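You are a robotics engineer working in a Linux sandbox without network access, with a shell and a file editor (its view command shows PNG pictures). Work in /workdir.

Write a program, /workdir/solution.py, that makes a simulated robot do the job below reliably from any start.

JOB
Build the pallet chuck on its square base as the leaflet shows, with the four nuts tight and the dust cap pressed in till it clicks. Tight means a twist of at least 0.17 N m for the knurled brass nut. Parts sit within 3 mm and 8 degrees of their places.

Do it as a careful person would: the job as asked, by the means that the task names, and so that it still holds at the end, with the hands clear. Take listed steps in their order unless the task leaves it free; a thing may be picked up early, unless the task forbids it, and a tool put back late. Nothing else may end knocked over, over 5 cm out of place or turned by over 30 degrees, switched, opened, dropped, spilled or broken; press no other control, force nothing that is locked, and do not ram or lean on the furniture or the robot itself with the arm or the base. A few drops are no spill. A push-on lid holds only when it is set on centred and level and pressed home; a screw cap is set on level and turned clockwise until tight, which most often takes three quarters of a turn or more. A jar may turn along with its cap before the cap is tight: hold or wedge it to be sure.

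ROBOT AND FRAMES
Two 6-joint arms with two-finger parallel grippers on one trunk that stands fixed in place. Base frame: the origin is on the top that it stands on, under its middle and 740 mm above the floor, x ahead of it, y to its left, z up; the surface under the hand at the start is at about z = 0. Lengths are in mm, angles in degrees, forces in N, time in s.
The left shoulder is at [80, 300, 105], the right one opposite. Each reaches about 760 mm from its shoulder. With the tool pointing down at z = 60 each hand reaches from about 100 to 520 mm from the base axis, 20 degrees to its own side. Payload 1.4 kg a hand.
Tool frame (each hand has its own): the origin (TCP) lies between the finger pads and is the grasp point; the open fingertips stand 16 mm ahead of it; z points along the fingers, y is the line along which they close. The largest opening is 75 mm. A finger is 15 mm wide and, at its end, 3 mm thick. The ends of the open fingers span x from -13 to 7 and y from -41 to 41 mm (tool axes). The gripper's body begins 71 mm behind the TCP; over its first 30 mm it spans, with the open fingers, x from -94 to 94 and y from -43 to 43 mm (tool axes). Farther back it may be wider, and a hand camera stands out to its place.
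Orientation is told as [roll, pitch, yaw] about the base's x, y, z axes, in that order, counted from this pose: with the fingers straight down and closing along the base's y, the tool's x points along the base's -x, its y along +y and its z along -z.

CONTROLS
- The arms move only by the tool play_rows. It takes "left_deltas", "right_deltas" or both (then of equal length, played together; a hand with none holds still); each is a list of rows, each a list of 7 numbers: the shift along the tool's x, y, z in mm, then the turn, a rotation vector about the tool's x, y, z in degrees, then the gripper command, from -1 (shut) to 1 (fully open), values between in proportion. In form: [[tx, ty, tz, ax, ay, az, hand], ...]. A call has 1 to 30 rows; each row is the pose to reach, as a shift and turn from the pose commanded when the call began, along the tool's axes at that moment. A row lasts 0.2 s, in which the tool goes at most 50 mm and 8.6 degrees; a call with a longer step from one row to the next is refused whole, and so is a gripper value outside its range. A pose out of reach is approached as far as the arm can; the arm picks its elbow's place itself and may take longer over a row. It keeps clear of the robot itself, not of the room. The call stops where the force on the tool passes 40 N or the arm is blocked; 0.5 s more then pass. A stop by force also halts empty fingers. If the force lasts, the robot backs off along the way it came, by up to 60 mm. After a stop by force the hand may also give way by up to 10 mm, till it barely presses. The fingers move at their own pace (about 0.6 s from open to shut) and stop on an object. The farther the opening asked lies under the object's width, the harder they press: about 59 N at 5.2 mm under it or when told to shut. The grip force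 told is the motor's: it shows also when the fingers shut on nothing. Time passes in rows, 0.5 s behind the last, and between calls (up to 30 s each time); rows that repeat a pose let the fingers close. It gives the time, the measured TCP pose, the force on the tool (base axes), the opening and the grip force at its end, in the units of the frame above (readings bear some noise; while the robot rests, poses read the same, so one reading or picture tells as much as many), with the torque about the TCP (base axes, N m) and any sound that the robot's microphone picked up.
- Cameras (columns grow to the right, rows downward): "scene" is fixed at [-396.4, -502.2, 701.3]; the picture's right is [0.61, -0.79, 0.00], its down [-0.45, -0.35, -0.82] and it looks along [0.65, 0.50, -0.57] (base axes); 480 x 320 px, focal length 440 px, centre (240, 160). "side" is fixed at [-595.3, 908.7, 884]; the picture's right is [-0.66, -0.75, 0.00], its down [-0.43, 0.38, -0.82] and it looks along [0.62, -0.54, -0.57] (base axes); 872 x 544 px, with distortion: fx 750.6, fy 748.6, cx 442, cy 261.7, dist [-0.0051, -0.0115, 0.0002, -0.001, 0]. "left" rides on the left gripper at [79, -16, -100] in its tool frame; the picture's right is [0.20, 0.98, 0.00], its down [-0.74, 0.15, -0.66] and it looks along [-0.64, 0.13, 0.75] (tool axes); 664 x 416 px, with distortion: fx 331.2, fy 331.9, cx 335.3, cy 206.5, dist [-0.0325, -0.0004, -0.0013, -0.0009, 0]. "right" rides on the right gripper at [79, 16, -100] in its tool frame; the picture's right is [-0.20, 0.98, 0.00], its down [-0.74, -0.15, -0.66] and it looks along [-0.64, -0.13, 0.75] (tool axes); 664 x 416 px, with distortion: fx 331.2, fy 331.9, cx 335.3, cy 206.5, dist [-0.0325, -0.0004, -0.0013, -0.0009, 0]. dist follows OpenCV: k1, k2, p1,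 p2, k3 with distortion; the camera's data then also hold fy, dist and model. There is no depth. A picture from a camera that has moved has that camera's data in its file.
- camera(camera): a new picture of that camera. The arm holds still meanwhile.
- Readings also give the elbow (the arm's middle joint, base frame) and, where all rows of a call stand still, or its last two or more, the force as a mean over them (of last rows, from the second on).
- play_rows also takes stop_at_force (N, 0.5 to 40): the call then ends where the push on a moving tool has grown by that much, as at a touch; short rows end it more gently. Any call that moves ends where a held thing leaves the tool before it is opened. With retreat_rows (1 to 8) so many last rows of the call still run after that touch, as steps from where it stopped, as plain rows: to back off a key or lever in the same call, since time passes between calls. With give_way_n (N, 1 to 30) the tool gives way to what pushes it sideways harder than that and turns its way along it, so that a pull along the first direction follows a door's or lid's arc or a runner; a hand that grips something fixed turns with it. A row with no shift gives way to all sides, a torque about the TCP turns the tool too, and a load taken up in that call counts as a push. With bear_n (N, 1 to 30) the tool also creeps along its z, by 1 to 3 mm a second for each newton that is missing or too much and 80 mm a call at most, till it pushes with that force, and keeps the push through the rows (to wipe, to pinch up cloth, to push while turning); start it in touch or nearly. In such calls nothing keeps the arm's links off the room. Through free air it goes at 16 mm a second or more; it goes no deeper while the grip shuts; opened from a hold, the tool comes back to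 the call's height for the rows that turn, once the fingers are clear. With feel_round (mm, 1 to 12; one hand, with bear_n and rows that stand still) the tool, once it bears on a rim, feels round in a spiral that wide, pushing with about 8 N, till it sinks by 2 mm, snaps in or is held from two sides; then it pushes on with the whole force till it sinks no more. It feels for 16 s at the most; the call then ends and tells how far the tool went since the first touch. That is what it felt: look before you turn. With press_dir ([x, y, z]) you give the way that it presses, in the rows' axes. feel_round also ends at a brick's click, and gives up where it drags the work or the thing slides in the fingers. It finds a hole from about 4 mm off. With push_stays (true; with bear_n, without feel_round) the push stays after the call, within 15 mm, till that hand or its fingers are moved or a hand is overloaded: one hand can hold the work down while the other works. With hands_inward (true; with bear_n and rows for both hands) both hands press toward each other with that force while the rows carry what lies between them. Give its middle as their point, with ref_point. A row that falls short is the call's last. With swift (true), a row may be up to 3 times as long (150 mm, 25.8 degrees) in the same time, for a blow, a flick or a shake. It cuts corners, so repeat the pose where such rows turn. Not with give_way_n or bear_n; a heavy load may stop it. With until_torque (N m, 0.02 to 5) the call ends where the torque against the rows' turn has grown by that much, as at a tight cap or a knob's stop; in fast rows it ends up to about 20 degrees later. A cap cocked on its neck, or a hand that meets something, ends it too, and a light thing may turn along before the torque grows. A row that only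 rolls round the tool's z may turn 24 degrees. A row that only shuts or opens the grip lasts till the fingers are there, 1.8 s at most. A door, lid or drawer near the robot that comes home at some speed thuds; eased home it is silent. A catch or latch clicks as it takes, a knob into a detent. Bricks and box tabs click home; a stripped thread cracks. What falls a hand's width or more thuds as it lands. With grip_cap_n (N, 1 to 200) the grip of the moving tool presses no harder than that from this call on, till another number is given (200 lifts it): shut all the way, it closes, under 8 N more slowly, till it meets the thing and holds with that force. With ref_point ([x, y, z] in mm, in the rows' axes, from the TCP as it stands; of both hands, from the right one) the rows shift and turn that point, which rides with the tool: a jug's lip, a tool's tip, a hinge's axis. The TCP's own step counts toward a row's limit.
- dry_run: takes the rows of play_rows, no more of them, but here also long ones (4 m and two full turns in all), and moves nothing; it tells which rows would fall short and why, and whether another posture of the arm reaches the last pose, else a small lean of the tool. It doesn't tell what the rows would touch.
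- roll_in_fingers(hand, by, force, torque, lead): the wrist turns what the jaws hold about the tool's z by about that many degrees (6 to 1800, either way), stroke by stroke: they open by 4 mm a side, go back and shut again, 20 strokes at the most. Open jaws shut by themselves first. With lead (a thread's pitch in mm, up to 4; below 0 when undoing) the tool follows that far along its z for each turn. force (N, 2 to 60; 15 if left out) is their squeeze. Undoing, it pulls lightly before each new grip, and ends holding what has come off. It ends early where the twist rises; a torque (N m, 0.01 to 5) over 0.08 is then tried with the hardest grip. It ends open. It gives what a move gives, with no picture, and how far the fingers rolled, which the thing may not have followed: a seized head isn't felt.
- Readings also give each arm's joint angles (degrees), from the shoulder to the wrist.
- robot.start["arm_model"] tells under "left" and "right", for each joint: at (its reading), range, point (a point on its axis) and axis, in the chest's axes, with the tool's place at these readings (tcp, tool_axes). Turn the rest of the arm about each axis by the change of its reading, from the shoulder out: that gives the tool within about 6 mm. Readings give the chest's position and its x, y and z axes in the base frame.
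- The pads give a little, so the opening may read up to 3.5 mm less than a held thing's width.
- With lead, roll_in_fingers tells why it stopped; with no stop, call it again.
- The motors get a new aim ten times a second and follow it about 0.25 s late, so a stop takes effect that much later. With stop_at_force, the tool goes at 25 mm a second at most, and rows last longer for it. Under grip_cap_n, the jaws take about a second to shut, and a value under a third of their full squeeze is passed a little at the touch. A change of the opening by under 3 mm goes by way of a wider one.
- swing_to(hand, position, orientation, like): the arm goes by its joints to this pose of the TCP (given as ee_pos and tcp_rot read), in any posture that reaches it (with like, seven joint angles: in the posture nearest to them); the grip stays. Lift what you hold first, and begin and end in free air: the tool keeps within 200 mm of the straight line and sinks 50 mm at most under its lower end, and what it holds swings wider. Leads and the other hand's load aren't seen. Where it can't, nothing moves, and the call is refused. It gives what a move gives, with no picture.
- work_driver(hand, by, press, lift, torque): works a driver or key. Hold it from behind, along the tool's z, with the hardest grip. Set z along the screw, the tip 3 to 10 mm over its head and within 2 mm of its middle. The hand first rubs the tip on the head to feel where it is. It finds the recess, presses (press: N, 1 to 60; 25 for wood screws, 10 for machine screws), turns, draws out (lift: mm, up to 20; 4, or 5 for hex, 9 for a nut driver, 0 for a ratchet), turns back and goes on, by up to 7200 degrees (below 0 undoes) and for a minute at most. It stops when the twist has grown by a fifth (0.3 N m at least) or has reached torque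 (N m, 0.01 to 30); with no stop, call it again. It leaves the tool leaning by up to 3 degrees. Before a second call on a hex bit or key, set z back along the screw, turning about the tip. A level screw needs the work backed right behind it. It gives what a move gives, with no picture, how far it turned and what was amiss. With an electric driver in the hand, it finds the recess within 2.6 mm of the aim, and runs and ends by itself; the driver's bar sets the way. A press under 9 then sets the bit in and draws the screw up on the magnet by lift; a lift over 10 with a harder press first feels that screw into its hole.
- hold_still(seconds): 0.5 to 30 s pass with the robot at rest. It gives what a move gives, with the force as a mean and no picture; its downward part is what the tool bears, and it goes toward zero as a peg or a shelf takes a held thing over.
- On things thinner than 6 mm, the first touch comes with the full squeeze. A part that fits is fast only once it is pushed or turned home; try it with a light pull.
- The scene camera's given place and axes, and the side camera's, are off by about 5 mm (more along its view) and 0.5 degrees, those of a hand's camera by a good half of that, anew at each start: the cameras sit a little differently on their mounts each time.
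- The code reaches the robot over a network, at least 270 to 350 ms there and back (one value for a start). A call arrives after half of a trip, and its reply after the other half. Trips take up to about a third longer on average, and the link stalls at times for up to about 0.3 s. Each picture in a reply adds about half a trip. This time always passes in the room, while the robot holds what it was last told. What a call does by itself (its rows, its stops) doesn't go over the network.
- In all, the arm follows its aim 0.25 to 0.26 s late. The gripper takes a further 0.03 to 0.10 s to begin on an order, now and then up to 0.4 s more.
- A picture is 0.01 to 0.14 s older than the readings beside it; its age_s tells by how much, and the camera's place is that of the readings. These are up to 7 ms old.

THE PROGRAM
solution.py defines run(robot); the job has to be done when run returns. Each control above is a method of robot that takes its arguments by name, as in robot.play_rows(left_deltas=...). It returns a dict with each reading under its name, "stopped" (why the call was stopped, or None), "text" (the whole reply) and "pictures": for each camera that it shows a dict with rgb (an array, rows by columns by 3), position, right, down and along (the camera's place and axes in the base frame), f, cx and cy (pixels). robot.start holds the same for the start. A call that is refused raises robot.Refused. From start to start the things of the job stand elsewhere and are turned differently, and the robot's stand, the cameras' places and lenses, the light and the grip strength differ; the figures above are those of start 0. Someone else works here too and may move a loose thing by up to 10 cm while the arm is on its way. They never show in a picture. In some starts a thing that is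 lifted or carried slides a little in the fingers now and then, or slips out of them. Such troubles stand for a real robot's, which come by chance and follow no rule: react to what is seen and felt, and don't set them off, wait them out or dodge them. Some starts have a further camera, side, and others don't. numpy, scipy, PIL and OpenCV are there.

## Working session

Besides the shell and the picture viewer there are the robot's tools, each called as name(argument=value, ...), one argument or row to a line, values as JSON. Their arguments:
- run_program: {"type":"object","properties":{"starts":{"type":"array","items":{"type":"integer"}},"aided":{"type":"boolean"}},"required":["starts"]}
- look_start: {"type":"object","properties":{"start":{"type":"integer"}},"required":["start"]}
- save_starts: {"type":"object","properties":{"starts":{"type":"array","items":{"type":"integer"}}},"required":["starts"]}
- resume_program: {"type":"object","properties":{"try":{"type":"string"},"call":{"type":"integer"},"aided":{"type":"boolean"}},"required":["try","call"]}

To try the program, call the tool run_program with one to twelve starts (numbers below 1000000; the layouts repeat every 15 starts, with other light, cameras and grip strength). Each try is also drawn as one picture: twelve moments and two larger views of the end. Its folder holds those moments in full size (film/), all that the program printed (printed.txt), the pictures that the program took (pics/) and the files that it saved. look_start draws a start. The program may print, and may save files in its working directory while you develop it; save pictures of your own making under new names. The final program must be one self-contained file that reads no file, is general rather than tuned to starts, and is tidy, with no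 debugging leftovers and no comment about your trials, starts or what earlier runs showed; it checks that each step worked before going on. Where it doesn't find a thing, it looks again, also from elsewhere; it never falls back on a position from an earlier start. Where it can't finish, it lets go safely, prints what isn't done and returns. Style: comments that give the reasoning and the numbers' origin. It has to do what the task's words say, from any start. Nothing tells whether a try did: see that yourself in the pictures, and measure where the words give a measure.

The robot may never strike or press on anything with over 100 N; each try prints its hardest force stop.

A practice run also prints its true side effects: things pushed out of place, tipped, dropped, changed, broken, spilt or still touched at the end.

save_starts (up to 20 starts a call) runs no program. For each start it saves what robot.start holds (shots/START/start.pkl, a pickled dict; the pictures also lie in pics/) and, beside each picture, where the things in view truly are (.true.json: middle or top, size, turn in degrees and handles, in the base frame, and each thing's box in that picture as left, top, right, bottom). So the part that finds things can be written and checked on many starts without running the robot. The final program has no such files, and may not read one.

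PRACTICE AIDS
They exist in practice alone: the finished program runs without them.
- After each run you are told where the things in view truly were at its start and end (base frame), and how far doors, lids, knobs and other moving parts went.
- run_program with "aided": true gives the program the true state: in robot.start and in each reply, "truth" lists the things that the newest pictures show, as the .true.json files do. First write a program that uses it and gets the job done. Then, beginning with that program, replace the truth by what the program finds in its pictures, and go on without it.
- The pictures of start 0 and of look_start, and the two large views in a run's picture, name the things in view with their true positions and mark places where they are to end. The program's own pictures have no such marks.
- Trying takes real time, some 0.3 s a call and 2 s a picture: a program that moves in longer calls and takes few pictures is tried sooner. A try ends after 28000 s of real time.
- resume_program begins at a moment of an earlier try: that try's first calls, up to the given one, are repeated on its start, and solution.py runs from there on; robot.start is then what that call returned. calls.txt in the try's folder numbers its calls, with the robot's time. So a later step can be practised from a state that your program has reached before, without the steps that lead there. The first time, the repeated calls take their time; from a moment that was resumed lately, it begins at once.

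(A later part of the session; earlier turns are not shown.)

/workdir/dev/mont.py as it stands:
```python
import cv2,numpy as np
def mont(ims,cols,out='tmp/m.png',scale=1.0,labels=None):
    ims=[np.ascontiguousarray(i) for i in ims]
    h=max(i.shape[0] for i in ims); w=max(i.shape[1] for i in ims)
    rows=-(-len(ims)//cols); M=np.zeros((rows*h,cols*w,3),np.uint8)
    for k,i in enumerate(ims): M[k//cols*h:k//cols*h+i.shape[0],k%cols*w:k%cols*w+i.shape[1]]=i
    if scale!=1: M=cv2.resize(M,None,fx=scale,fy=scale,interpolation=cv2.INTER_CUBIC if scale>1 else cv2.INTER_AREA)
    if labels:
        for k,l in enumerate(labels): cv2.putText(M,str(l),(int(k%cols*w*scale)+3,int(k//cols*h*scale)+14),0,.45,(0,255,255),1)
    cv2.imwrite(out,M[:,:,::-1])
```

```bash
cd /workdir && cat src/g_job.py
```

```text
# -------------------------------------------------------------------------------- handling

class Handler(Planner):
    """Picks parts and puts them down, watching them and the base all the while."""

    def __init__(self, robot):
        super().__init__(robot)
        self.stance = np.eye(4)  # how the held part can be put on the top

    def pick(self, step, plan):
        arm, thing, kind = plan.arm, plan.thing, step.kind
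        others = self.solids(thing)
        tips = apply(thing.pose @ plan.take, FINGER[1:3] + [0, 0, 3.5])
        above = apply(thing.pose, kind.shape.rims[:, :3])[:, 2].max() - tips[:, 2].min() + 4
        arm.asked, arm.force = min(75, plan.width + 14), 200
        self.travel(arm, arm.eased(shift(z=above + 12) @ thing.pose @ plan.take))
        for rise, shifts, least, tolerance in ((above, square(13, .6), .3, 2),
                                               (0, square(2, .5), .25, .7)):
            view, level = arm.look(), shift(*thing.pose[:2, 3], thing.rests)
            lie = shift(*-thing.pose[:3, 3]) @ thing.pose
            spin, yaws = (5, (0, -14, 14)) if kind.period or abs(lie[2, 2]) < .7 else (.01, [0])
            fit = view.tinted(kind).search(
                Stack([(kind.shape, lie)]), [level @ turn(z=yaw) for yaw in yaws], shifts,
                (3, 3, .7, .3, .3, spin), others, tries=3)
            trace('pick', view, [(kind.shape, fit.pose @ lie)], fit, between(thing.pose, fit.pose @ lie))  # dev
            if fit.score < least:
                self.forget(thing)
                raise Trouble(f'the {kind.name} is not where it was')
            thing.pose = upright(fit.pose, fit.pose[2, 3]) @ lie
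            if arm.settle(shift(z=rise) @ thing.pose @ plan.take, tolerance, rise > 0) > 5:
                raise Trouble(f'the hand does not get to the {kind.name}')
        arm.grip(0, step.force)
        say('grip', between(thing.pose @ plan.take, arm.tool), state(arm))  # dev
        self.forget(thing)
        # The pads give by up to 3.5 mm, and a key block held askew is up to 7 mm wider.
        if not -4 < arm.opening - plan.width < (9 if kind is KEY else 3):
            raise Trouble(f'the fingers missed the {kind.name}')
        arm.held = Thing(kind, inv(plan.take))
        arm.held.pose[::2, 3] = (inv(arm.tool) @ thing.pose)[::2, 3]  # the pads centre it in y
        self.stance = shift(*-plan.seat[:2, 3]) @ plan.seat if thing.fallen else np.eye(4)
        arm.lift(30)
        arm.hang_free()
        self.see_held(arm, arm.look(), fresh=True)

    def see_held(self, arm, view, fresh=False):
        """Finds how the part lies in the fingers. As they shut it may roll along the pads;
        later it may slide down between them, and turn about their line."""
        kind, part = arm.held.kind, arm.tool @ arm.held.pose
        if arm.opening < 5:
            raise Trouble(f'the {kind.name} has slipped out of the fingers')
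        if tilt_of(self.stance) > 1:
            return  # a fallen part is only put down again, by feel
        pivot = arm.tool @ shift(z=10)
        pivot = pivot @ turn(y=bearing((part[:3, 2] @ pivot[:3, :3])[[2, 0]])) @ DOWN
        shape = Stack([(kind.shape, inv(pivot) @ part)])
        others = [(Hull(finger), arm.tool) for finger in
                  fingers(np.vstack([FINGER, FINGER_ROOT]), arm.opening + 2.5 * (kind is SPRING))]
        others.append((self.built(), self.base.pose))
        seen = view.unblocked().tinted(kind)
        lean = .3 if kind.shape.radius < 15 else 1.5
        # Too little shows of a spring to move it far on.
        roll, angles = (1.2, [0]) if kind is SPRING else (5, [0, -4, 4, -8, 8])
        xs, zs = (np.arange(-roll, roll + .1, .4), [0]) if fresh else (
            [-1, 0, 1], np.arange(-12, 6, .5))
        still = seen.fit(shape, pivot, (.5, .15, .2, lean, 1, lean), others)
        moved = seen.search(shape, [pivot @ turn(y=angle) for angle in angles],
                            np.array([x * pivot[:3, 0] + z * UP for x in xs for z in zs]),
                            (1, .15, .3 if fresh else 2, lean, 2, lean), others, tries=3)
        fit = moved if moved.score > still.score + (0 if fresh else .07) else still
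        trace('held', view, [(shape, fit.pose)], fit, still.score, between(pivot, fit.pose))  # dev
        arm.held.pose = inv(arm.tool) @ fit.pose @ shape[0][1]

    def see_base(self, arm, view):
        """Measures the base anew, as this camera sees it; tells if it is still about there."""
        others = [(arm.held.kind.shape, arm.tool @ arm.held.pose)] if arm.held else []
        built = self.built()
        for shifts, yaws in ((square(4, .5), [0]), (square(16, 1), range(-12, 13, 4))):
            fit = view.search(built, [upright(self.base.pose, 0) @ turn(z=yaw) for yaw in yaws],
                              shifts, (3, 3, 2, .3, .3, 2), others)
            trace('base', view, [(built, fit.pose)] + others, fit, between(self.base.pose, fit.pose))  # dev
            if fit.shown < .15:
                return True  # the held part hides it, so there is nothing to learn
            if fit.score > .42:
                self.base.pose = fit.pose
                return True
        return False

    def find_base(self, arm):
        """Looks for the base, with all that is on it, as far as it may have been moved."""
        built, old = self.built(), upright(self.base.pose, 0)
        for view in self.circle(arm, old[:3, 3] + 40 * UP, (0, -70, 70)):
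            fit = view.search(built, [old @ turn(z=yaw) for yaw in range(-48, 49, 8)],
                              square(120, 2.5), (5, 5, 2, .3, .3, 5), tries=4, reaches=(6, 4, 3, 2))
            trace('refind', view, [(built, fit.pose)], fit, between(self.base.pose, fit.pose))  # dev
            if fit.score > .45 and fit.shown > .3:
                self.base.pose = fit.pose
                return

    def observe(self, arm):
        view = arm.look()
        if arm.held:
            self.see_held(arm, view)
        if not self.see_base(arm, view):
            self.find_base(arm)
            raise Trouble('the base is not where it was')
        return view

    def over(self, arm, seat, z):
        """The tool's pose that has the held part over its seat, at a height on the base."""
        return self.base.pose @ shift(z=z - seat[2, 3]) @ seat @ inv(arm.held.pose)

    def height(self, arm):
        return (inv(self.base.pose) @ arm.tool @ arm.held.pose)[2, 3]

    def approach(self, step, arm, seat):
        if step.kind is COVER:  # held over the base, the cover hides all of it
            self.travel(arm, arm.eased(self.over(arm, seat, 105) @ shift(0, 110 * arm.side, 0)))
            self.observe(arm)
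        self.travel(arm, arm.reach(self.over(arm, seat, self.passing(step))) + arm.hang)
        self.observe(arm)
        if step.rim:
            arm.settle(self.over(arm, seat, self.passing(step) - 3), 2)
            arm.settle(self.over(arm, seat, 52), 1)
        arm.settle(self.over(arm, seat, step.entry + 6), 1)

    def sink(self, arm, seat, bottom):
        """Lowers the held part, rubbing where it stops too high; tells if it got down."""
        rubs = [4, 7]
        for _ in range(25):
            before = self.height(arm)
            if before < bottom + .5:
                break
            arm.line(self.over(arm, seat, max(before - 4, bottom - 1.5)), 3)
            say('down', self.height(arm), offset(self, arm, seat), state(arm))  # dev
            if before - self.height(arm) < .5:
                if before < bottom + 2 or not rubs:
                    break
                arm.rub(self.over(arm, seat, before - 2.5), rubs.pop(0))
                say('rub', self.height(arm), offset(self, arm, seat), state(arm))  # dev
        return self.height(arm) < bottom + 2.5

    def insert(self, step, arm, seat):
        self.approach(step, arm, seat)
        # The cap's catch holds it up halfway, till it is pressed.
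        bottom = step.entry - 4.5 if step.kind is CAP else seat[2, 3]
        for aside in (0, 1.5, -1.5, 3):  # the camera is least sure along its line of sight
            self.observe(arm)
            sight = unit((inv(self.base.pose) @ arm.tool)[:2, 0])
            aim = shift(*aside * sight) @ seat
            arm.settle(self.over(arm, aim, step.entry + 2.5), .4)
            say('above', self.height(arm), offset(self, arm, seat), state(arm))  # dev
            if self.sink(arm, aim, bottom):
                return
            arm.line(self.over(arm, seat, step.entry + 6))
        raise Trouble(f'the {step.kind.name} does not go in')

    def set_down(self, arm, spot):
        """Puts the held part on the top, by feel: something may have been moved there."""
        kind, ground = arm.held.kind, spot[2, 3]
        self.travel(arm, arm.eased(self.over(arm, spot, ground + 36)))
        self.see_held(arm, arm.look())
        for _ in range(12):
            left = self.height(arm) - ground
            arm.line(self.over(arm, spot, ground + left - np.clip(left - 4, 3.5, 12)), 4)
            say('down', self.height(arm), state(arm))  # dev
            if self.height(arm) - ground > left - .7:
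                break
        pose = arm.tool @ arm.held.pose
        if self.height(arm) - ground > 12:
            row, column = ((pose[:2, 3] - self.CORNER[:2]) / self.CELL).astype(int)
            self.bare[row - 8:row + 9, column - 8:column + 9] = False
            raise Trouble(f'something stands where the {kind.name} was to go')
        arm.let_go()
        tip = turn(*unit(np.cross(pose[:3, 2], UP)) * wrap(tilt_of(pose), 90))
        pose = about(apply(pose, kind.shape.middle), tip) @ pose  # onto an end or a side
        self.loose.append(Thing(kind, shift(z=-kind.shape.lowest(pose)) @ pose))
        self.trail = []

    def relay(self, step, plan):
        """Moves a part to another place on the top, and returns it as it is there."""
        self.pick(step, plan)
        self.set_down(plan.arm, plan.seat)
        return self.loose[-1]

    def set_aside(self, arm):
        """Puts a part that could not be fitted on a free place, for a new hold."""
        kind, hold = arm.held.kind, inv(arm.held.pose)
        spots = [spot @ self.stance for spot in self.handy_spots(arm, kind, arm.tool[:3, 3])]
        if not spots:
            raise Trouble(f'there is no room to put the {kind.name} down')
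        self.set_down(arm, min(spots, key=lambda spot: self.strain(
            arm, self.base.pose @ spot @ hold, 30, arm.opening + 6, None)))


# ------------------------------------------------------------------------------------- job

class Job(Handler):
    """Goes through the leaflet, checks each step, and starts it afresh after any trouble."""
    TRIES, TROUBLES = 9, 45  # for one action, and in all: past these it is a lost cause
    SEATED = 70.55  # a nut's height on the cover
    TIGHT = .28  # N m beyond the friction: the .17 asked for and the reading's scatter

    def __init__(self, robot):
        super().__init__(robot)
        self.troubles = 0
        self.friction = {arm: [] for arm in self.arms}  # twists read on nuts that turn freely

    def persist(self, action, *arguments):
        self.shunned = []
        for tries in range(self.TRIES):
            try:
                if tries:
                    self.recover()
                else: checkpoint(self)  # dev
                return action(*arguments)
            except Trouble as trouble:
                say('TROUBLE', trouble, self.active.q)  # dev
                self.troubles += 1
                if (tries + 1 == self.TRIES or self.troubles > self.TROUBLES
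                        or isinstance(trouble, Hopeless)):
                    raise
                print(f'Trying again: {trouble}.')
                self.shunned.append((self.active, self.goal))

    def recover(self):
        """Leaves the working hand empty and in free air."""
        arm = self.active
        if arm.held:
            self.trail = [arm.tool[:3, 3] * [1, 1, 0], *self.trail[-1:]]
            arm.grip(0, arm.force)  # empty fingers now shut all the way
        if arm.held and arm.opening > 5:
            arm.lift(25)
            self.set_aside(arm)
        else:
            arm.let_go()

    def free_seats(self, step):
        return [seat for seat in step.seats if not any(
            thing.kind is step.kind and thing.gap(seat) < 5 for thing in self.fitted)]

    def confirm(self, kind, seat, view):
        """Counts a part as fitted if the view shows it in its seat."""
        thing = Thing(kind, seat)
        self.fitted.append(thing)
        if self.see_base(view.shot.arm, view):
            fit = view.tinted(kind).search(
                kind.shape, [self.base.pose @ seat], np.outer(range(*leeway(kind))[2:], UP),
                (.4, .4, 1.5, 2, 2, 2), self.solids(thing))
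            trace('done', view, [(kind.shape, fit.pose)], fit, between(self.base.pose @ seat, fit.pose))  # dev
            if fit.score > .35 and fit.shown > .25 and self.sits(kind, fit.pose, seat):
                self.trail = []
                return True
        self.fitted.remove(thing)
        return False

    def look_round(self, step, near):
        """Looks for a lost part round a point, and notes it as loose or fitted."""
        kind, seats = step.kind, self.free_seats(step)
        pose = self.hunt(kind, near, seats)
        if pose is None:
            return False
        say('FOUND', kind.name, pose[:3, 3], tilt_of(pose))  # dev
        self.finds.append(apply(pose, kind.shape.middle))
        seats = [seat for seat in seats if self.sits(kind, pose, seat)]
        if seats:
            self.fitted.append(Thing(kind, seats[0]))
        else:
            level = pose[2, 3] < 4 and tilt_of(pose) < 6
            self.loose.append(Thing(kind, upright(pose, 0) if level else pose))
        return True

    def seek(self, step):
        """Looks all over for a lost part, each time from elsewhere."""
        middle = self.base.pose[:3, 3]
        for aside in ASIDES:
            spots = self.suspects(step.kind, self.sweep(*aside), middle, self.SPAN, (10, 24))
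            if any(self.look_round(step, spot) for spot in (*islice(spots, 3), middle)):
                return
        raise Hopeless(f'a {step.kind.name} is nowhere to be seen')

    def standing(self, step):
        """The loose parts of a step that stand upright; if none does, one is stood up. What
        lies on the work is in the others' way, and so comes first."""
        things = [thing for thing in self.loose if thing.kind is step.kind]
        things = [thing for thing in things if self.base.gap(thing.pose) < 90] or things
        for ends in [(0, 180)] + [[0]] * 4:  # either end may be its top, till one is chosen
            if not all(thing.fallen for thing in things):
                return [thing for thing in things if not thing.fallen]
            things = [self.relay(step, self.righting(things[0], ends))]
        raise Trouble(f'there is no room to stand the {step.kind.name} up')

    def fit_part(self, step):
        """Brings one part of a step to its seat."""
        seats = self.free_seats(step)
        while self.trail and self.missing(step.kind):
            self.look_round(step, self.trail.pop(0))
        self.trail = []
        if self.missing(step.kind) == len(seats):
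            self.seek(step)
        if len(self.free_seats(step)) < len(seats):
            return
        plan, final = self.route(step, self.standing(step), seats, detour=True)
        if not final:
            plan, _ = self.route(step, [self.relay(step, plan)], seats, detour=False)
        self.pick(step, plan)
        self.insert(step, plan.arm, plan.seat)
        self.trail = [self.base.pose[:3, 3]]
        plan.arm.let_go()
        if not self.confirm(step.kind, upright(plan.seat, seats[0][2, 3]), plan.arm.look()):
            raise Trouble(f'the {step.kind.name} does not show in its place')

    def see_nut(self, arm, nut):
        """Measures how high a nut is on its stud."""
        view = self.observe(arm)
        fit = view.search(NUT.shape, [self.base.pose @ upright(nut.pose, self.SEATED)],
                          np.outer(np.arange(-1.6, 8, .4), UP), (.1, .1, 3, .3, .3, .01),
                          self.solids(nut))
        trace('nut', view, [(NUT.shape, fit.pose)], fit, (inv(self.base.pose) @ fit.pose)[2, 3], arm.robot.time)  # dev
        height = (inv(self.base.pose) @ fit.pose)[2, 3]
        unturned = nut.pose[2, 3] > self.SEATED + 4.5
        if fit.score < .35:
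            if unturned:
                self.fitted.remove(nut)
                self.trail = [self.base.pose[:3, 3]]
            raise Trouble('the nut does not show on its stud')
        if unturned and height < self.SEATED + 1.5:
            # Its ends look alike, but it takes the thread only one way up.
            self.fitted.remove(nut)
            top = upright(nut.pose, height + NUT.shape.height)
            self.loose.append(Thing(NUT, self.base.pose @ top @ DOWN))
            raise Trouble('the nut has slid down its stud, so it is upside down')
        nut.pose = upright(nut.pose, height)

    def twist(self, arm, nut, takes):
        """Turns a nut with the hardest grip for as long as it resists. Returns the angle, and
        whether it got tight. The wrist gives way by a degree for each .18 N m, so such small
        steps cannot overdo it."""
        friction = max(0, np.median(self.friction[arm] or .2))
        arm.grip(0)
        torques = [0.]
        for angle in range(2, 12 * (len(takes) - 1), 2):
            arm.play([arm.reach(self.base.pose @ nut.pose @ turn(z=-angle) @ takes[0])])
            say('twist', angle, np.array(arm.reply[arm.name + '_moment']) * 100, (arm.q - arm.aim)[5], state(arm))  # dev
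            torques.append(arm.twist - friction)
            if np.average(torques[-2:], weights=(1, 2)) > self.TIGHT:  # one may be a stray
                return angle, True
            if angle >= 8 and np.mean(torques[2:][-4:]) < .06:
                break
        if nut.pose[2, 3] > self.SEATED + 2:
            self.friction[arm] += [torque + friction for torque in torques[1:5]]
        return angle, False

    def screw(self, stud, tight):
        """Turns a stud's nut down stroke by stroke, till it is tight or else just off the
        cover. Tells whether it was tight already."""
        if self.free_seats(NUTS):
            self.fit_part(NUTS)
        nut = min(self.fitted, key=lambda thing: thing.gap(shift(*stud)))
        arm, takes = self.stroke(nut)
        say('STROKE', arm.name, len(takes), 180 - tilt_of(takes[0]))  # dev
        arm.asked, arm.force = 36, 200
        self.travel(arm, arm.reach(shift(z=20) @ self.base.pose @ nut.pose @ takes[0]))
        self.see_nut(arm, nut)
        arm.settle(self.base.pose @ nut.pose @ takes[0], 1.2)
        lead = (len(takes) - 1) * 12 / 360  # of a stroke; the thread's pitch is 1 mm
        stuck = False
        for count in range(int(10 / lead)):
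            left, angle = nut.pose[2, 3] - self.SEATED, 0
            if not tight and left < (2 if stuck else lead + .1):
                break
            # A twist high on the stud tells what the joints' own friction reads.
            if left > 2 and count == 1 or left < (2 if stuck or not count else .5):
                angle, firm = self.twist(arm, nut, takes)
                if firm and left < 2:
                    break
            # A light grip slips before the nut is tight, so these strokes can be swift.
            there, back = ([arm.reach(shift(z=-press) @ self.base.pose @ nut.pose @ take)
                            for take in takes[:-1:2] + takes[-1:]] for press in (2, 0))
            arm.asked, arm.force = 0, 20
            arm.play([arm.aim] + there[1 + angle // 24:], swift=True)
            say('stroke', np.array(arm.reply[arm.name + '_moment']) * 100, state(arm), arm.robot.time)  # dev
            arm.asked, arm.force = 36, 200
            arm.play([arm.aim] + back[-2::-1], swift=True)
            nut.pose = shift(z=-lead) @ nut.pose
            if count % 3 == 2 or left < 2:
                self.see_nut(arm, nut)
                stuck = nut.pose[2, 3] - self.SEATED > left - lead / 3
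        else:
            raise Trouble('the nut does not get tight')
        arm.let_go()
        return tight and not count and angle <= 12

    def tighten_nuts(self):
        """Crosswise, and round again till all four prove tight in a row: each nut that
        squeezes the seal eases the others. The first is left loose at first, as alone it would
        lever the cover up over the barrel's rim."""
        proved = []
        for stud in STUDS * 8:
            proved.append(self.persist(self.screw, stud, bool(proved)))
            if all(proved[-4:]):
                break

    def clicked(self):
        """Whether the cap's catch was heard to take, and not to let go again."""
        return self.sounds[-1:] in (['click'], ['snap'])

    def press_cap(self):
        """Presses the cap down by its knob, ever harder, till the catch is heard."""
        cap, options = self.fitted[-1], []
        for arm, (hold, width, cost), yaw in product(self.arms, self.holds(CAPPING),
                                                     range(0, 360, 15)):
            take = turn(z=yaw) @ shift(z=2) @ hold
            options.append((cost + self.strain(arm, self.base.pose @ cap.pose @ take, 20,
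                                               width + 14, cap), arm, take))
        _, arm, take = min(options, key=first)
        arm.asked, arm.force = CAPPING.width + 14, 200
        self.travel(arm, arm.reach(shift(z=20) @ self.base.pose @ cap.pose @ take))
        self.observe(arm)
        tool = self.base.pose @ cap.pose @ take
        arm.settle(tool, 1)
        arm.grip(0)
        # The arm presses with about 1 N for each mm; at 40 N it would stop by itself.
        for depth in range(6, 61, 3):
            if self.clicked() or arm.push > 35:
                break
            arm.play([arm.reach(shift(z=-depth) @ tool)], 3)
            say('press', depth, between(tool, arm.tool), state(arm))  # dev
        arm.let_go()
        if not self.clicked():
            raise Trouble('the dust cap does not click')

    def build(self):
        """Does the job, and returns what is left undone."""
        undone = [f'{step.kind.name} not fitted' for step in STEPS]
        try:
            self.persist(self.survey)
            for step in STEPS:
                self.sounds.clear()
                while self.free_seats(step):
                    self.persist(self.fit_part, step)
                if step is NUTS:
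                    undone[0] = 'nuts not tight'
                    self.tighten_nuts()
                if step is CAPPING and not self.clicked():
                    undone[0] = 'dust cap not pressed home'
                    self.persist(self.press_cap)
                undone.pop(0)
        except Trouble as trouble:
            print(f'Giving up: {trouble}.')
        return undone

    def stand_clear(self):
        """Puts down what a hand still holds, and takes both hands away from the work."""
        if self.active.held or self.active.asked == 0:
            self.recover()
        for arm in self.arms:
            self.park(arm)


def run(robot):
    job = Job(robot)
    undone = job.build()
    try:
        job.troubles = 0
        job.persist(job.stand_clear)
    except Trouble as trouble:
        undone.append(f'hands not clear ({trouble})')
    print('Not done: ' + ', '.join(undone) + '.' if undone else 'The chuck is built.')
```

```bash
cd /workdir && cat dev/build.py dev/hunt.py dev/lib.py dev/ed.py; ls dev tmp | head -100
```

```text
"""python dev/build.py [final] limit=MINUTES [exp=FILE] [resume=runs/X/state_N.pkl]"""
import sys,glob,zlib,base64,re
a=dict((x.split('=')+[1])[:2] for x in sys.argv[1:])
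s='\n\n\n'.join(open(f).read().strip('\n') for f in sorted(glob.glob('/workdir/src/*.py')))+'\n'
if 'final' in a: s=''.join(l for l in s.splitlines(True) if not l.rstrip().endswith('# dev'))
else:
    s+=open('/workdir/dev/tail.py').read()
    s+='RESUME = '+(repr((int(re.findall(r'state_(\d+)',a['resume'])[0]),base64.b64encode(zlib.compress(open(a['resume'],'rb').read())))) if 'resume' in a else 'None')+'\n'
    s+=f'LIMIT = {int(a["limit"])*60}\n'
    if 'exp' in a: s+=open(a['exp']).read()
compile(s,'solution.py','exec');open('/workdir/solution.py','w').write(s);print(len(s.splitlines()),'lines',len(s),'bytes')
"""python dev/hunt.py RUN:call ... : offline hunt on the three pictures after a trouble"""
exec(open('dev/lib.py').read())
import json,re
cv2.setNumThreads(1)
def trace(*a): pass
def picview(job,run,f):
    p=json.load(open(f));p['rgb']=cv2.imread(f[:-4]+'png')[...,::-1].copy();h=f.split('_')[-1][:-5];arm=[a for a in job.arms if a.name==h][0]
    best=None
    if not hasattr(arm,'given'):
        st=pickle.load(open('shots/0/start.pkl','rb'));arm.given=inv(readpose(st,h))@campose(st['pictures'][h])
    q=arm.linkage.inverse(campose(p)@inv(arm.given))
    v=View(p,arm.mount,arm.window.wood);v.block_hand(2);v.shot=Shot(arm,q,0);v.pose=v.shot.pose();return v
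def one(arg):
    global say
    out=[arg]
    def say(*a): out.append(' '.join(str(np.round(x,2)) if not isinstance(x,str) and np.asarray(x).dtype!=bool else str(x) for x in a))
    run,n=arg.split(':');n=int(n);num=lambda f:int(re.findall(r'(\d+)[_.]',os.path.basename(f))[0])
    job=loadjob(max([f for f in glob.glob(f'runs/{run}/state_*.pkl') if num(f)<n],key=num))
    l=[l for l in open(f'runs/{run}/log.txt') if ' PLAN ' in l and int(l.split()[0])<n][-1]
    kind=[k for k in KINDS if k.name in l][0];xy=np.array(re.findall(r'\[(.*)\]',l)[0].split(),float)
    t=min([t for t in job.loose if t.kind is kind],key=lambda t:t.gap(shift(*xy)));job.loose.remove(t)
    near=job.base.pose[:3,3] if any(l.startswith(f'{n} TROUBLE') and 'not show' in l for l in open(f'runs/{run}/log.txt')) else np.r_[xy,0]
    calls=[int(l.split()[0]) for l in open(f'runs/{run}/texts.txt') if l.split()[1]=='camera']
    fs=sorted([f for f in glob.glob(f'runs/{run}/pics/*.json') if num(f)>0 and 'true' not in f],key=num);assert len(fs)==len(calls),(len(fs),len(calls))
    fs=[f for f,c in zip(fs,calls) if c>n][:3]
    views=[picview(job,run,f) for f in fs];job.circle=lambda *a:views;t0=time.time()
    pose=job.hunt(kind,near,job.free_seats([s for s in STEPS if s.kind is kind][0]))
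    say(kind.name,'near',near,'->',pose[:3,3] if pose is not None else 'None',time.time()-t0)
    print('\n'.join(out),flush=True)
    return [draw(v,[(kind.shape,pose if pose is not None else shift(*near))],2 if kind.shape.radius<40 else 1,300) for v in views]
if __name__=='__main__':
    from multiprocessing import Pool
    mont(sum(Pool(2).map(one,sys.argv[1:],1),[]),6)
import pickle,glob,sys,time,os
sys.path.insert(0,'/workdir/dev')
from mont import mont
for _f in sorted(glob.glob('/workdir/src/*.py')): exec(compile(open(_f).read(),_f,'exec'))
np.set_printoptions(suppress=True,precision=2,linewidth=200,legacy='1.25')
def readpose(r,h):
    T=shift(*r[h+'_ee_pos']);T[:3,:3]=Rotation.from_euler('xyz',r[h+'_tcp_rot'],degrees=True).as_matrix();return T@DOWN
def campose(p):
    T=shift(*p['position']);T[:3,:3]=Rotation.from_matrix(np.array([p['right'],p['down'],p['along']]).T).as_matrix();return T
def draw(v,items,scale=2,crop=None,mask=False,flip=True):
    im=v.rgb.copy()
    if mask: im[v.open<.5]=im[v.open<.5]//2+np.uint8([0,0,90])
    im=cv2.resize(im,None,fx=scale,fy=scale,interpolation=cv2.INTER_CUBIC);U=[]
    for k,(sh,T) in enumerate(items):
        rows=v.edges(sh,T)[0];uv=(v.project(apply(T,rows[:,:3]))+.5)*scale-.5
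        for u in uv: cv2.circle(im,(int(round(u[0])),int(round(u[1]))),1 if scale>2 else 0,[(0,255,0),(255,0,255),(0,255,255)][k%3],-1)
    if crop:
        sh,T=items[0];c=(v.project(apply(T,[0,0,sh.height/2]))*scale).astype(int)
        x=np.clip(c[0]-crop//2,0,im.shape[1]-crop);y=np.clip(c[1]-crop//2,0,im.shape[0]-crop);im=im[y:y+crop,x:x+crop]
    return im[::-1,::-1]
def truthposes(st,log=()):
    out=[]
    for t in st['truth']+[t for l in log for t in l['c'].get('truth',[])]:
        k=[k for k in KINDS if k.name in t['name']]
        if not k: continue
        k=k[0];T=shift(*t['centre'][:2],k.rests)@turn(z=t['yaw'])@shift(0,6.5*(k is BASE))
        if not any(k is k2 and norm(T[:2,3]-T2[:2,3])<5 for k2,T2 in out): out.append((k,T))
    return out
class _U(pickle.Unpickler):
    def persistent_load(self, p):
        return None if p == 'robot' else globals()[p[1:]] if p[0] == 'c' else KINDS[int(p[1:])] if p[0] == 'k' else KINDS[int(p[1:])].shape
def load(f): return _U(open(f,'rb')).load()
def loadjob(f):
    job=load(f);job.__dict__.setdefault('finds',[]);[a.__dict__.setdefault('caution',0) for a in job.arms];job.clutter=job.distances(6.*job.clutter,6*np.arange(50));job.__dict__.setdefault('trail',[]);return job
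def loadtr(f):
    d,items,m=load(f);png=d['png']
    if isinstance(png,str): png=load(os.path.join(os.path.dirname(os.path.dirname(f)),png))[0]['png']
    v=View(dict(rgb=cv2.imdecode(png,1),f=d['focal'][0],fy=d['focal'][1],cx=d['centre'][0]+.5,cy=d['centre'][1]+.5,dist=d['distortion']),d['pose'],m['wood'])
    v.open=np.float32(np.unpackbits(d['open']).reshape(v.open.shape));return v,items,m
def say(*a): print(*a)
def trace(tag,v,items,fit=None,*more): print(tag,*(np.round([fit.score,fit.shown],2) if fit else ()),*more)
def state(a): return ''
def checkpoint(j): pass
import json
def picview(job,run,f):
    p=json.load(open(f));p['rgb']=cv2.imread(f[:-4]+'png')[...,::-1].copy();h=f.split('_')[-1][:-5];arm=[a for a in job.arms if a.name==h][0]
    best=None
    if not hasattr(arm,'given'):
        st=pickle.load(open('shots/0/start.pkl','rb'));arm.given=inv(readpose(st,h))@campose(st['pictures'][h])
    q=arm.linkage.inverse(campose(p)@inv(arm.given))
    v=View(p,arm.mount,arm.window.wood);v.block_hand(2);v.shot=Shot(arm,q,0);v.pose=v.shot.pose();return v
def picviews(job,run,a,b):
    num=lambda f:int(re.findall(r'(\d+)[_.]',os.path.basename(f))[0])
    calls=[int(l.split()[0]) for l in open(f'runs/{run}/texts.txt') if l.split()[1]=='camera']
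    fs=sorted([f for f in glob.glob(f'runs/{run}/pics/*.json') if num(f)>0 and 'true' not in f],key=num)
    return [picview(job,run,f) for f,c in zip(fs,calls) if a<=c<=b]
def sub(f,a,b,n=1):
    f='/workdir/'+f;s=open(f).read(); assert s.count(a)>=1,(f,a); assert n==0 or s.count(a)==1,('many',f,a); open(f,'w').write(s.replace(a,b))
def cut(f,a,b,new):
    f='/workdir/'+f;s=open(f).read();i=s.index(a);j=s.index(b,i+1) if b else len(s);open(f,'w').write(s[:i]+new+s[j:])
dev:
brief.py
build.py
e1.py
e2.py
ed.py
ex.py
hunt.py
kin.py
lib.py
mock.py
mon.sh
mont.py
replay.py
show.py
stat.py
tail.py
vis.py
x_big.py
x_drop.py

tmp:
a.py
b.py
basefits.pkl
basefits2.pkl
bd.py
bench0.pkl
bench10.pkl
bench11.pkl
bench12.pkl
bench13.pkl
bench14.pkl
bench2.pkl
bench5.pkl
bench6.pkl
bench7.pkl
bench8.pkl
bench9.pkl
c.py
c49.py
c49b.py
calib.pkl
cands.pkl
d.py
d1.py
d2.py
d3.py
d4.py
d5.py
dets.pkl
dry.pkl
e.py
e21.py
ed1.py
ed2.py
ed3.py
f.py
f1.py
f2.py
f3.py
f4.out
f4.py
fake.py
g.py
h.py
i.py
j.py
k.py
knurl.py
l.py
m.png
m1.py
m2.png
m2.py
m3.png
m3.py
m4.py
m5.py
m6.py
m7.py
m8.py
m9.py
masks.pkl
models.pkl
mon.txt
mounts.pkl
n1.py
n2.py
n3.py
n4.py
nr.py
nutstat.py
o1.py
o2.py
o3.py
p1.py
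prof
q1.py
q2.py
```

```bash
cd /workdir && export OMP_NUM_THREADS=1 OPENBLAS_NUM_THREADS=1 && cat tmp/bd.py; cat dev/x_big.py; python tmp/bd.py 022 | cut -c1-260
```

```text
import glob,sys
for f in sorted(glob.glob(f'runs/{sys.argv[1]}_*/log.txt')):
    out=[]
    for l in open(f,errors='ignore'):
        w=l.split()
        if len(w)<2: continue
        if w[1]=='PLAN': out.append(f'| {w[0]} {w[2]}')
        if w[1]=='DROPPED': out.append(f'drop{w[4]}/{w[6]}@z{w[-1].strip("]").split(".")[0] or w[-2]}')
        if w[1]=='FOUND': out.append(f'found(t{float(w[-1]):.0f})')
        if w[1]=='RIGHT': out.append(f'R{w[2]}')
        if w[1]=='TROUBLE': out.append(f'T{w[0]}:'+w[3][:4]+w[4][:4])
        if w[1]=='RESULT': out.append('OK')
        if w[1]=='GAVE': out.append('GAVEUP')
    print(f[14:16],' '.join(out))

def experiment(job):
    if job.base is not None:
        arm = job.arms[1]; arm.note(arm.robot.start); arm.aim = arm.q; arm.in_step = False; arm.asked = 26; arm.force = 200
        job.loose = [t for t in job.loose if t.kind is not NUT]; seat = job.free_seats(NUTS)[0]
        say('CONFIRM', job.confirm(NUT, seat, arm.look()))
        job.tighten_nuts(); job.stand_clear(); return
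    job.survey(); checkpoint(job)
    rng = np.random.default_rng(int(abs(job.base.pose[0, 3]) * 100))
    proxy = job.arms[0].robot; plain = proxy.play_rows; armed = []
    def play_rows(**kw):
        key = [k for k in kw if 'deltas' in k][0]; rows = kw[key]
        if not armed or len(rows) < 7: return plain(**kw)
        arm = armed.pop(); k = min(len(rows) - 4, int(rng.integers(4, 8)))
        kw[key] = rows[:k] + [r[:6] + [min(1., (arm.opening + 16) / 37.5 - 1)] for r in rows[k:k + 4]]
        rep = dict(plain(**kw)); rep['stopped'] = 'TEST DROP'; say('DROPPED at row', k, 'of', len(rows), np.array(rep[arm.name + '_ee_pos'])); return rep
    proxy.play_rows = play_rows
    far = [t for t in job.loose if t.kind is KEY and t.pose[0, 3] > 580]
    if far:
        try: job.relay(STEPS[7], job.route(STEPS[7], far, STEPS[7].seats, True)[0])
        except Trouble as e: say('TROUBLE far key', e); job.recover()
    order = [STEPS[i] for i in (0, 2, 3, 4, 5, 8)]
    for i in rng.permutation(6)[:5 - 2 * bool(far)]:
        step = order[i]; kind = step.kind
        def drop():
            while job.trail and job.missing(kind): job.look_round(step, job.trail.pop(0))
            if job.missing(kind): raise Hopeless('not found')
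            plan, final = job.route(step, job.standing(step), step.seats, True)
            job.pick(step, plan); armed[:] = [plan.arm]
            try: job.approach(step, plan.arm, plan.seat) if final else job.set_down(plan.arm, plan.seat)
            except Trouble as e: say('AS PLANNED', e)
            armed.clear(); job.recover()
        def fix():
            while job.trail and job.missing(kind): job.look_round(step, job.trail.pop(0))
            if job.missing(kind): raise Hopeless('not found')
            if not job.free_seats(step): return
            things = job.standing(step)
            plan = job.plan(step, things, job.free_spots(kind, things[0].pose[:3, 3] * .5 + [120, 0, 0], things[0]), 30)
            say('PLAN2', kind.name, plan.cost)
            if plan.cost > 150: raise Hopeless('no plan')
            t = job.relay(step, plan); say('RESULT', kind.name, t.pose[:3, 3])
        job.TRIES = 3
        try: job.persist(drop); job.persist(fix)
        except Trouble as e:
            say('GAVE UP', kind.name, e); print('GAVE UP', kind.name, e)
            try: job.recover()
            except Trouble: pass
    job.stand_clear()
60 | 54 seal drop6/20@z133 found(t0) OK | 93 piston drop7/15@z127 found(t1) OK | 142 cover drop4/9@z135 found(t0) OK | 187 barrel T190:barris found(t0) | 197 barrel drop4/12@z139 found(t0) OK | 244 dust drop4/19@z127 found(t1) OK
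61 | 54 cover drop4/8@z139 found(t0) OK | 95 seal drop4/16@z129 found(t10) OK | 136 dust T139:dustcap found(t1) | 146 dust drop6/22@z111 found(t0) OK | 185 piston T196:pisthas T197:leftarm found(t1) | 209 piston drop4/23@z179 found(t1) OK | 250 barrel drop5/10
62 | 54 dust drop5/11@z127 found(t1) OK | 101 ball drop4/11@z113 found(t2) OK | 142 piston drop5/16@z128 found(t1) OK | 189 barrel drop7/17@z139 found(t0) OK | 236 cover drop4/8@z136. found(t14) OK
63 | 54 barrel drop7/17@z130 T82:foun[ GAVEUP | 83 seal drop6/17@z142 found(t7) OK | 124 cover drop4/8@z128 found(t7) T148:coveis found(t0) OK | 173 piston T183:handdoes | 184 piston T193:handdoes | 194 piston T210:handdoes GAVEUP | 211 ball drop4/17@z123 foun
64 | 91 key | 118 piston drop5/21@z135 found(t2) OK | 162 cover drop3/7@z132 found(t0) OK | 206 dust drop7/15@z116 T234:foun[-14 GAVEUP
65 | 54 dust drop4/15@z134 found(t1) OK | 106 barrel drop7/11@z135 found(t8) OK | 149 piston drop4/21@z159 found(t1) OK | 190 cover drop6/13@z135 found(t10) OK | 229 seal T239:sealhas T240:leftarm found(t1) | 252 seal drop4/15@z115 found(t11) OK
66 | 54 piston drop4/20@z140 found(t1) OK | 98 seal drop5/17@z118 found(t9) OK | 140 dust drop7/16@z125 found(t2) OK | 186 cover drop7/12@z129 found(t10)
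67 | 54 barrel drop6/10@z135 T82:foun[ GAVEUP | 83 dust drop5/18@z96. found(t1) OK | 124 cover drop3/7@z128 found(t0) T147:coveis found(t0) OK | 171 seal drop7/16@z115 found(t9) OK | 213 piston drop5/14@z145 found(t1) OK
68 | 54 dust drop4/12@z124 found(t3) OK | 97 seal drop7/16@z123 found(t25) OK | 150 ball drop6/17@z121 found(t0) OK | 197 barrel drop6/10@z135 T224:foun[-16 GAVEUP | 225 cover drop4/8@z134 found(t0) OK
70 | 54 piston drop5/12@z127 found(t3) OK | 93 seal drop6/16@z119 found(t0) OK | 133 ball drop5/17@z135 found(t89) R18.64 R2.02 OK | 213 dust drop4/11@z122 found(t1) OK | 256 cover drop5/13@z136. found(t0) OK
72 | 54 ball drop4/8@z108 found(t1) OK | 93 dust drop7/12@z127 found(t1) OK | 135 cover drop7/11@z132 found(t13) OK | 178 barrel drop4/13@z138 found(t0) OK | 218 seal drop5/18@z117 found(t15) OK
73 | 54 key T67:keythe | 68 ball drop4/15@z121 found(t1) T92:ballcage found(t3) OK | 122 cover drop5/13@z132 found(t0) OK | 170 dust drop6/20@z141 T198:foun[-21 GAVEUP
```

```bash
cd /workdir && ls -d runs/022_* && for s in 63 67; do grep -a -E '^(5[4-9]|6[0-9]|7[0-9]|8[0-2]) ' runs/022_*$s/log.txt | cut -c1-200; echo; done; grep -a -E '^(2[01][0-9]|22[0-9]|23[0-4]) ' runs/022_*64/log.txt | cut -c1-200; echo; grep -a -E '^(5[4-9]|6[0-9]) ' runs/022_*73/log.txt | cut -c1-260
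```

```text
runs/022_start60
runs/022_start61
runs/022_start62
runs/022_start63
runs/022_start64
runs/022_start65
runs/022_start66
runs/022_start67
runs/022_start68
runs/022_start70
runs/022_start72
runs/022_start73
54 SURVEY [5, 6] missing [] [('bas', 268, -50, 11), ('cov', 441, -176, 8), ('sea', 238, 279, 6), ('bar', 487, 319, 5), ('spr', 158, 39, 8), ('nut', 319, -270, 8), ('nut', 280, -193, 8), ('spr', 291, 4
54 CHECKPOINT real 444 sim 110 cpu 67 MB 194
54 CHECKPOINT real 444 sim 110 cpu 67 MB 194
54 PLAN barrel 1.70 1.70 True left [486.8 319.4] 0.00 15
56 pick 0.81 0.84 [ 1.6 0.3 0.8 -0.1 -0. -0. ]
58 pick 0.80 0.83 [-0.6 0.9 0.1 0.1 -0.3 0. ]
61 grip [ 0.5 0.4 0.6 -0. 0.5 0.1] lag[-0.3 -0.9 -0.9] F[-1. -0. 1.] w15.8
63 held 0.84 0.67 0.83 [-2.9 -0. -0.2 -0.6 -0.4 -0.1]
64 DROPPED at row 7 of 17 [337.3 22.5 130.6]
64 AS PLANNED the left arm stopped: TEST DROP
68 CHECKPOINT real 482 sim 161 cpu 68 MB 194
76   spot [267.6 -50.2 43. ] 0.11 -0.89 [277.2 -66.6 24.6] 32.73
76   spot [240.3 50.4 94. ] 0.12 -0.18 [242.4 57.1 82.7] 3.34
76   spot [276.3 -42.6 54. ] 0.19 0.19 [275.7 -29.7 27.6] 19.40
76   spot [267.3 185.4 30. ] 0.08 -0.92 [264.8 173.1 3.8] 16.72
76   spot [246.3 20.4 6. ] 0.12 -0.88 [254.4 6.1 5.2] 13.96
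76   spot [291.3 -87.6 14. ] 0.13 -0.87 [285.7 -78. 6.7] 19.48
76   spot [462.3 122.4 6. ] 0.19 -0.81 [445. 130.7 -5.5] 15.88
76   spot [498.3 86.4 70. ] 0.11 -0.09 [511.2 79.6 82.6] 8.30
76   spot [246.3 -12.6 94. ] 0.18 -0.02 [248. -14.8 69.6] 21.06
76 hunt
76 hunt
76 hunt
82   spot [520.9 170.6 54. ] 0.07 -0.13 [511.4 157.3 52.5] 23.51
82   spot [337.9 431.6 30. ] 0.11 -0.09 [354.1 442. 32.4] 10.27
82   spot [451.9 170.6 62. ] 0.20 0.20 [455.4 154.6 39.9] 34.63
82   spot [580.9 182.6 62. ] 0.23 0.03 [590.8 186.6 59.8] 17.54
82   spot [529.9 212.6 94. ] 0.21 0.01 [535.2 216.9 98.2] 20.05
82   spot [634.9 182.6 38. ] 0.24 0.24 [636.1 202.8 37.5] 25.40
82   spot [454.9 197.6 6. ] 0.06 0.06 [447.5 189.3 22.7] 13.89
82   spot [397.9 470.6 38. ] 0.17 -0.18 [386.8 483.5 13.3] 1.62
82 hunt
82 hunt
82 hunt
82 TROUBLE not found [ -0.5 41.1 -49.9 -10.7 -1.8 67.9]
82 GAVE UP barrel not found

54 SURVEY [4, 6] missing [] [('bas', 410, -238, 10), ('bar', 416, -40, 9), ('spr', 289, -263, 9), ('cov', 416, -421, 6), ('nut', 234, -247, 8), ('sea', 170, 79, 8), ('nut', 300, -364, 4), ('bal', 41, 
54 CHECKPOINT real 465 sim 121 cpu 76 MB 195
54 CHECKPOINT real 465 sim 121 cpu 76 MB 195
54 PLAN barrel 1.52 1.52 True right [415.9 -39.8] 0.00 15
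57 pick 0.87 0.86 [ 0.5 -0.2 0.3 0. -0.3 -0. ]
59 pick 0.86 0.84 [ 0.4 0.4 -0. 0. -0.4 -0. ]
61 grip [ 1.1 1.2 -1. -0.4 0.1 -0.3] lag[-2.3 -0.1 -0.9] F[2. 1. 1.] w15.6
63 held 0.79 0.79 0.70 [-1.6 -0.5 -0.2 0.4 -0.5 0.7]
64 DROPPED at row 6 of 10 [ 395.4 -276.5 135.1]
64 AS PLANNED the right arm stopped: TEST DROP
68 CHECKPOINT real 504 sim 178 cpu 77 MB 195
76   spot [ 409.9 -238.3 43. ] 0.28 -0.72 [ 393. -229.1 15.1] 23.10
76   spot [ 439.7 -386.2 78. ] 0.18 -0.02 [ 430.4 -399. 53.9] 19.02
76   spot [ 325.7 -209.2 30. ] 0.11 -0.09 [ 337.2 -197.6 43.3] 1.43
76   spot [ 493.7 -356.2 78. ] 0.13 -0.07 [ 501.5 -345.8 86.4] 22.82
76   spot [ 460.7 -413.2 30. ] 0.13 -0.87 [ 446.1 -428.1 13.8] 21.32
76   spot [ 244.7 -425.2 70. ] 0.07 -0.23 [ 240.8 -428.3 68. ] 20.82
76   spot [ 520.7 -320.2 6. ] 0.21 -0.14 [ 529.2 -321.1 19.5] 7.57
76   spot [ 376.7 -197.2 6. ] 0.17 -0.83 [ 387. -211.2 -6. ] 25.93
76   spot [ 409.7 -206.2 94. ] 0.24 0.04 [ 422. -192.6 68.1] 22.73
76 hunt
76 hunt
76 hunt
82   spot [ 350.7 -189.3 54. ] 0.14 -0.06 [ 361.2 -191.6 52.8] 16.43
82   spot [ 521.7 -147.3 54. ] 0.19 -0.01 [ 528.1 -137. 68.4] 14.02
82   spot [ 308.7 -117.3 86. ] 0.11 -0.19 [ 314.3 -126.7 81.2] 18.17
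82   spot [266.7 -15.3 14. ] 0.15 0.15 [267. -3.2 24.4] 12.34
82   spot [ 491.7 -102.3 78. ] 0.13 -0.17 [ 499.8 -114.7 90.4] 10.05
82   spot [266.7 -87.3 38. ] 0.15 -0.85 [259.9 -76.1 19.8] 23.12
82   spot [ 374.7 -147.3 94. ] 0.14 -0.16 [ 372.7 -146.8 69.4] 21.34
82   spot [ 308.7 -126.3 6. ] 0.09 -0.91 [ 321.6 -136.4 12.2] 25.71
82 hunt
82 hunt
82 hunt
82 TROUBLE not found [ 40.5 40.9 -49.1 -9.5 1.7 -63.8]
82 GAVE UP barrel not found

200 down 8.30 lag[-1.7 0.6 -3.4] F[ 0. 0. -4.] w57.1
201 down 2.79 lag[-2. 0.5 -4.6] F[ 0. 1. -4.] w57.1
202 down 1.50 lag[-2.1 1. -2.4] F[-1. -0. -1.] w57.1
203 down 1.30 lag[-2.2 2.1 0.9] F[-0. 1. 1.] w57.1
206 RESULT cover [ 117.7 -101.6 0. ]
206 CHECKPOINT real 837 sim 444 cpu 114 MB 229
206 PLAN dust cap 3.39 3.39 True right [ 418. -412.8] 16.00 22
208 pick 0.72 1.00 [-0.2 0.8 0.2 -0.1 -0.2 -0. ]
210 pick 0.68 0.97 [ 0.4 -0.8 0.2 -0.1 -0.2 0. ]
213 grip [ 0.3 -0.1 1.5 -0.1 0. -0.3] lag[ 0.3 -0.1 1.1] F[ 2. -0. 2.] w20.4
215 held 0.76 0.66 0.76 [ 0.5 -0.2 -0.1 0.3 -0.9 0.4]
216 DROPPED at row 7 of 15 [400.4 -55.9 116.6]
216 AS PLANNED the right arm stopped: TEST DROP
220 CHECKPOINT real 857 sim 468 cpu 114 MB 229
228   spot [353. 25.1 89.3] 0.20 -0.10 [346.7 35.8 89.8] 14.93
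228   spot [ 452.8 -200.7 22. ] 0.52 0.22 [ 457.7 -219.7 18.5] 1.27
228   spot [ 518.8 -200.7 62. ] 0.34 0.04 [ 511.9 -194.5 65.3] 18.17
228   spot [503.8 -2.7 78. ] 0.22 0.02 [519.3 -17.6 48.3] 23.38
228   spot [ 512.8 -170.7 78. ] 0.25 -0.05 [ 513.9 -180.9 70.4] 14.26
228   spot [551.8 3.3 62. ] 0.25 0.05 [539.6 -6. 49.8] 7.09
228   spot [ 551.8 -107.7 70. ] 0.30 0.10 [ 552.7 -110. 50.2] 1.53
228   spot [ 551.8 -200.7 54. ] 0.38 0.18 [ 548.7 -210.2 37. ] 28.24
228   spot [ 512.8 -107.7 78. ] 0.27 0.07 [ 525.8 -107.8 74.1] 23.49
228 hunt
228 hunt
228 hunt
234 hunt
234 hunt
234 hunt
234 TROUBLE not found [-14.7 36.5 -41.1 -5. 2.4 -68.4]
234 GAVE UP dust cap not found

54 SURVEY [5, 5] missing [] [('bas', 334, 12, 10), ('bar', 402, 162, 9), ('cov', 402, -165, 10), ('nut', 201, 1, 5), ('sea', 235, 310, 7), ('spr', 281, -173, 8), ('spr', 173, 61, 8), ('spr', 217, -48, 6), ('nut', 282, -346, 4), ('dus', 183, -372, 5), ('nut', 2
54 CHECKPOINT real 444 sim 105 cpu 69 MB 195
54 PLAN key block 6.51 6.51 True right [ 608.8 -361.4] 24.00 12
57 pick 0.60 1.00 [-0.9 0.9 0.2 0.1 0.1 -0. ]
60 pick 0.60 1.00 [ 1. -0.8 -0. 0. 0.1 0.1]
67 TROUBLE far key the hand does not get to the key block
68 CHECKPOINT real 475 sim 157 cpu 69 MB 195
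68 PLAN ball cage 2.23 2.23 True left [510.3 268.2] 8.00 40
```

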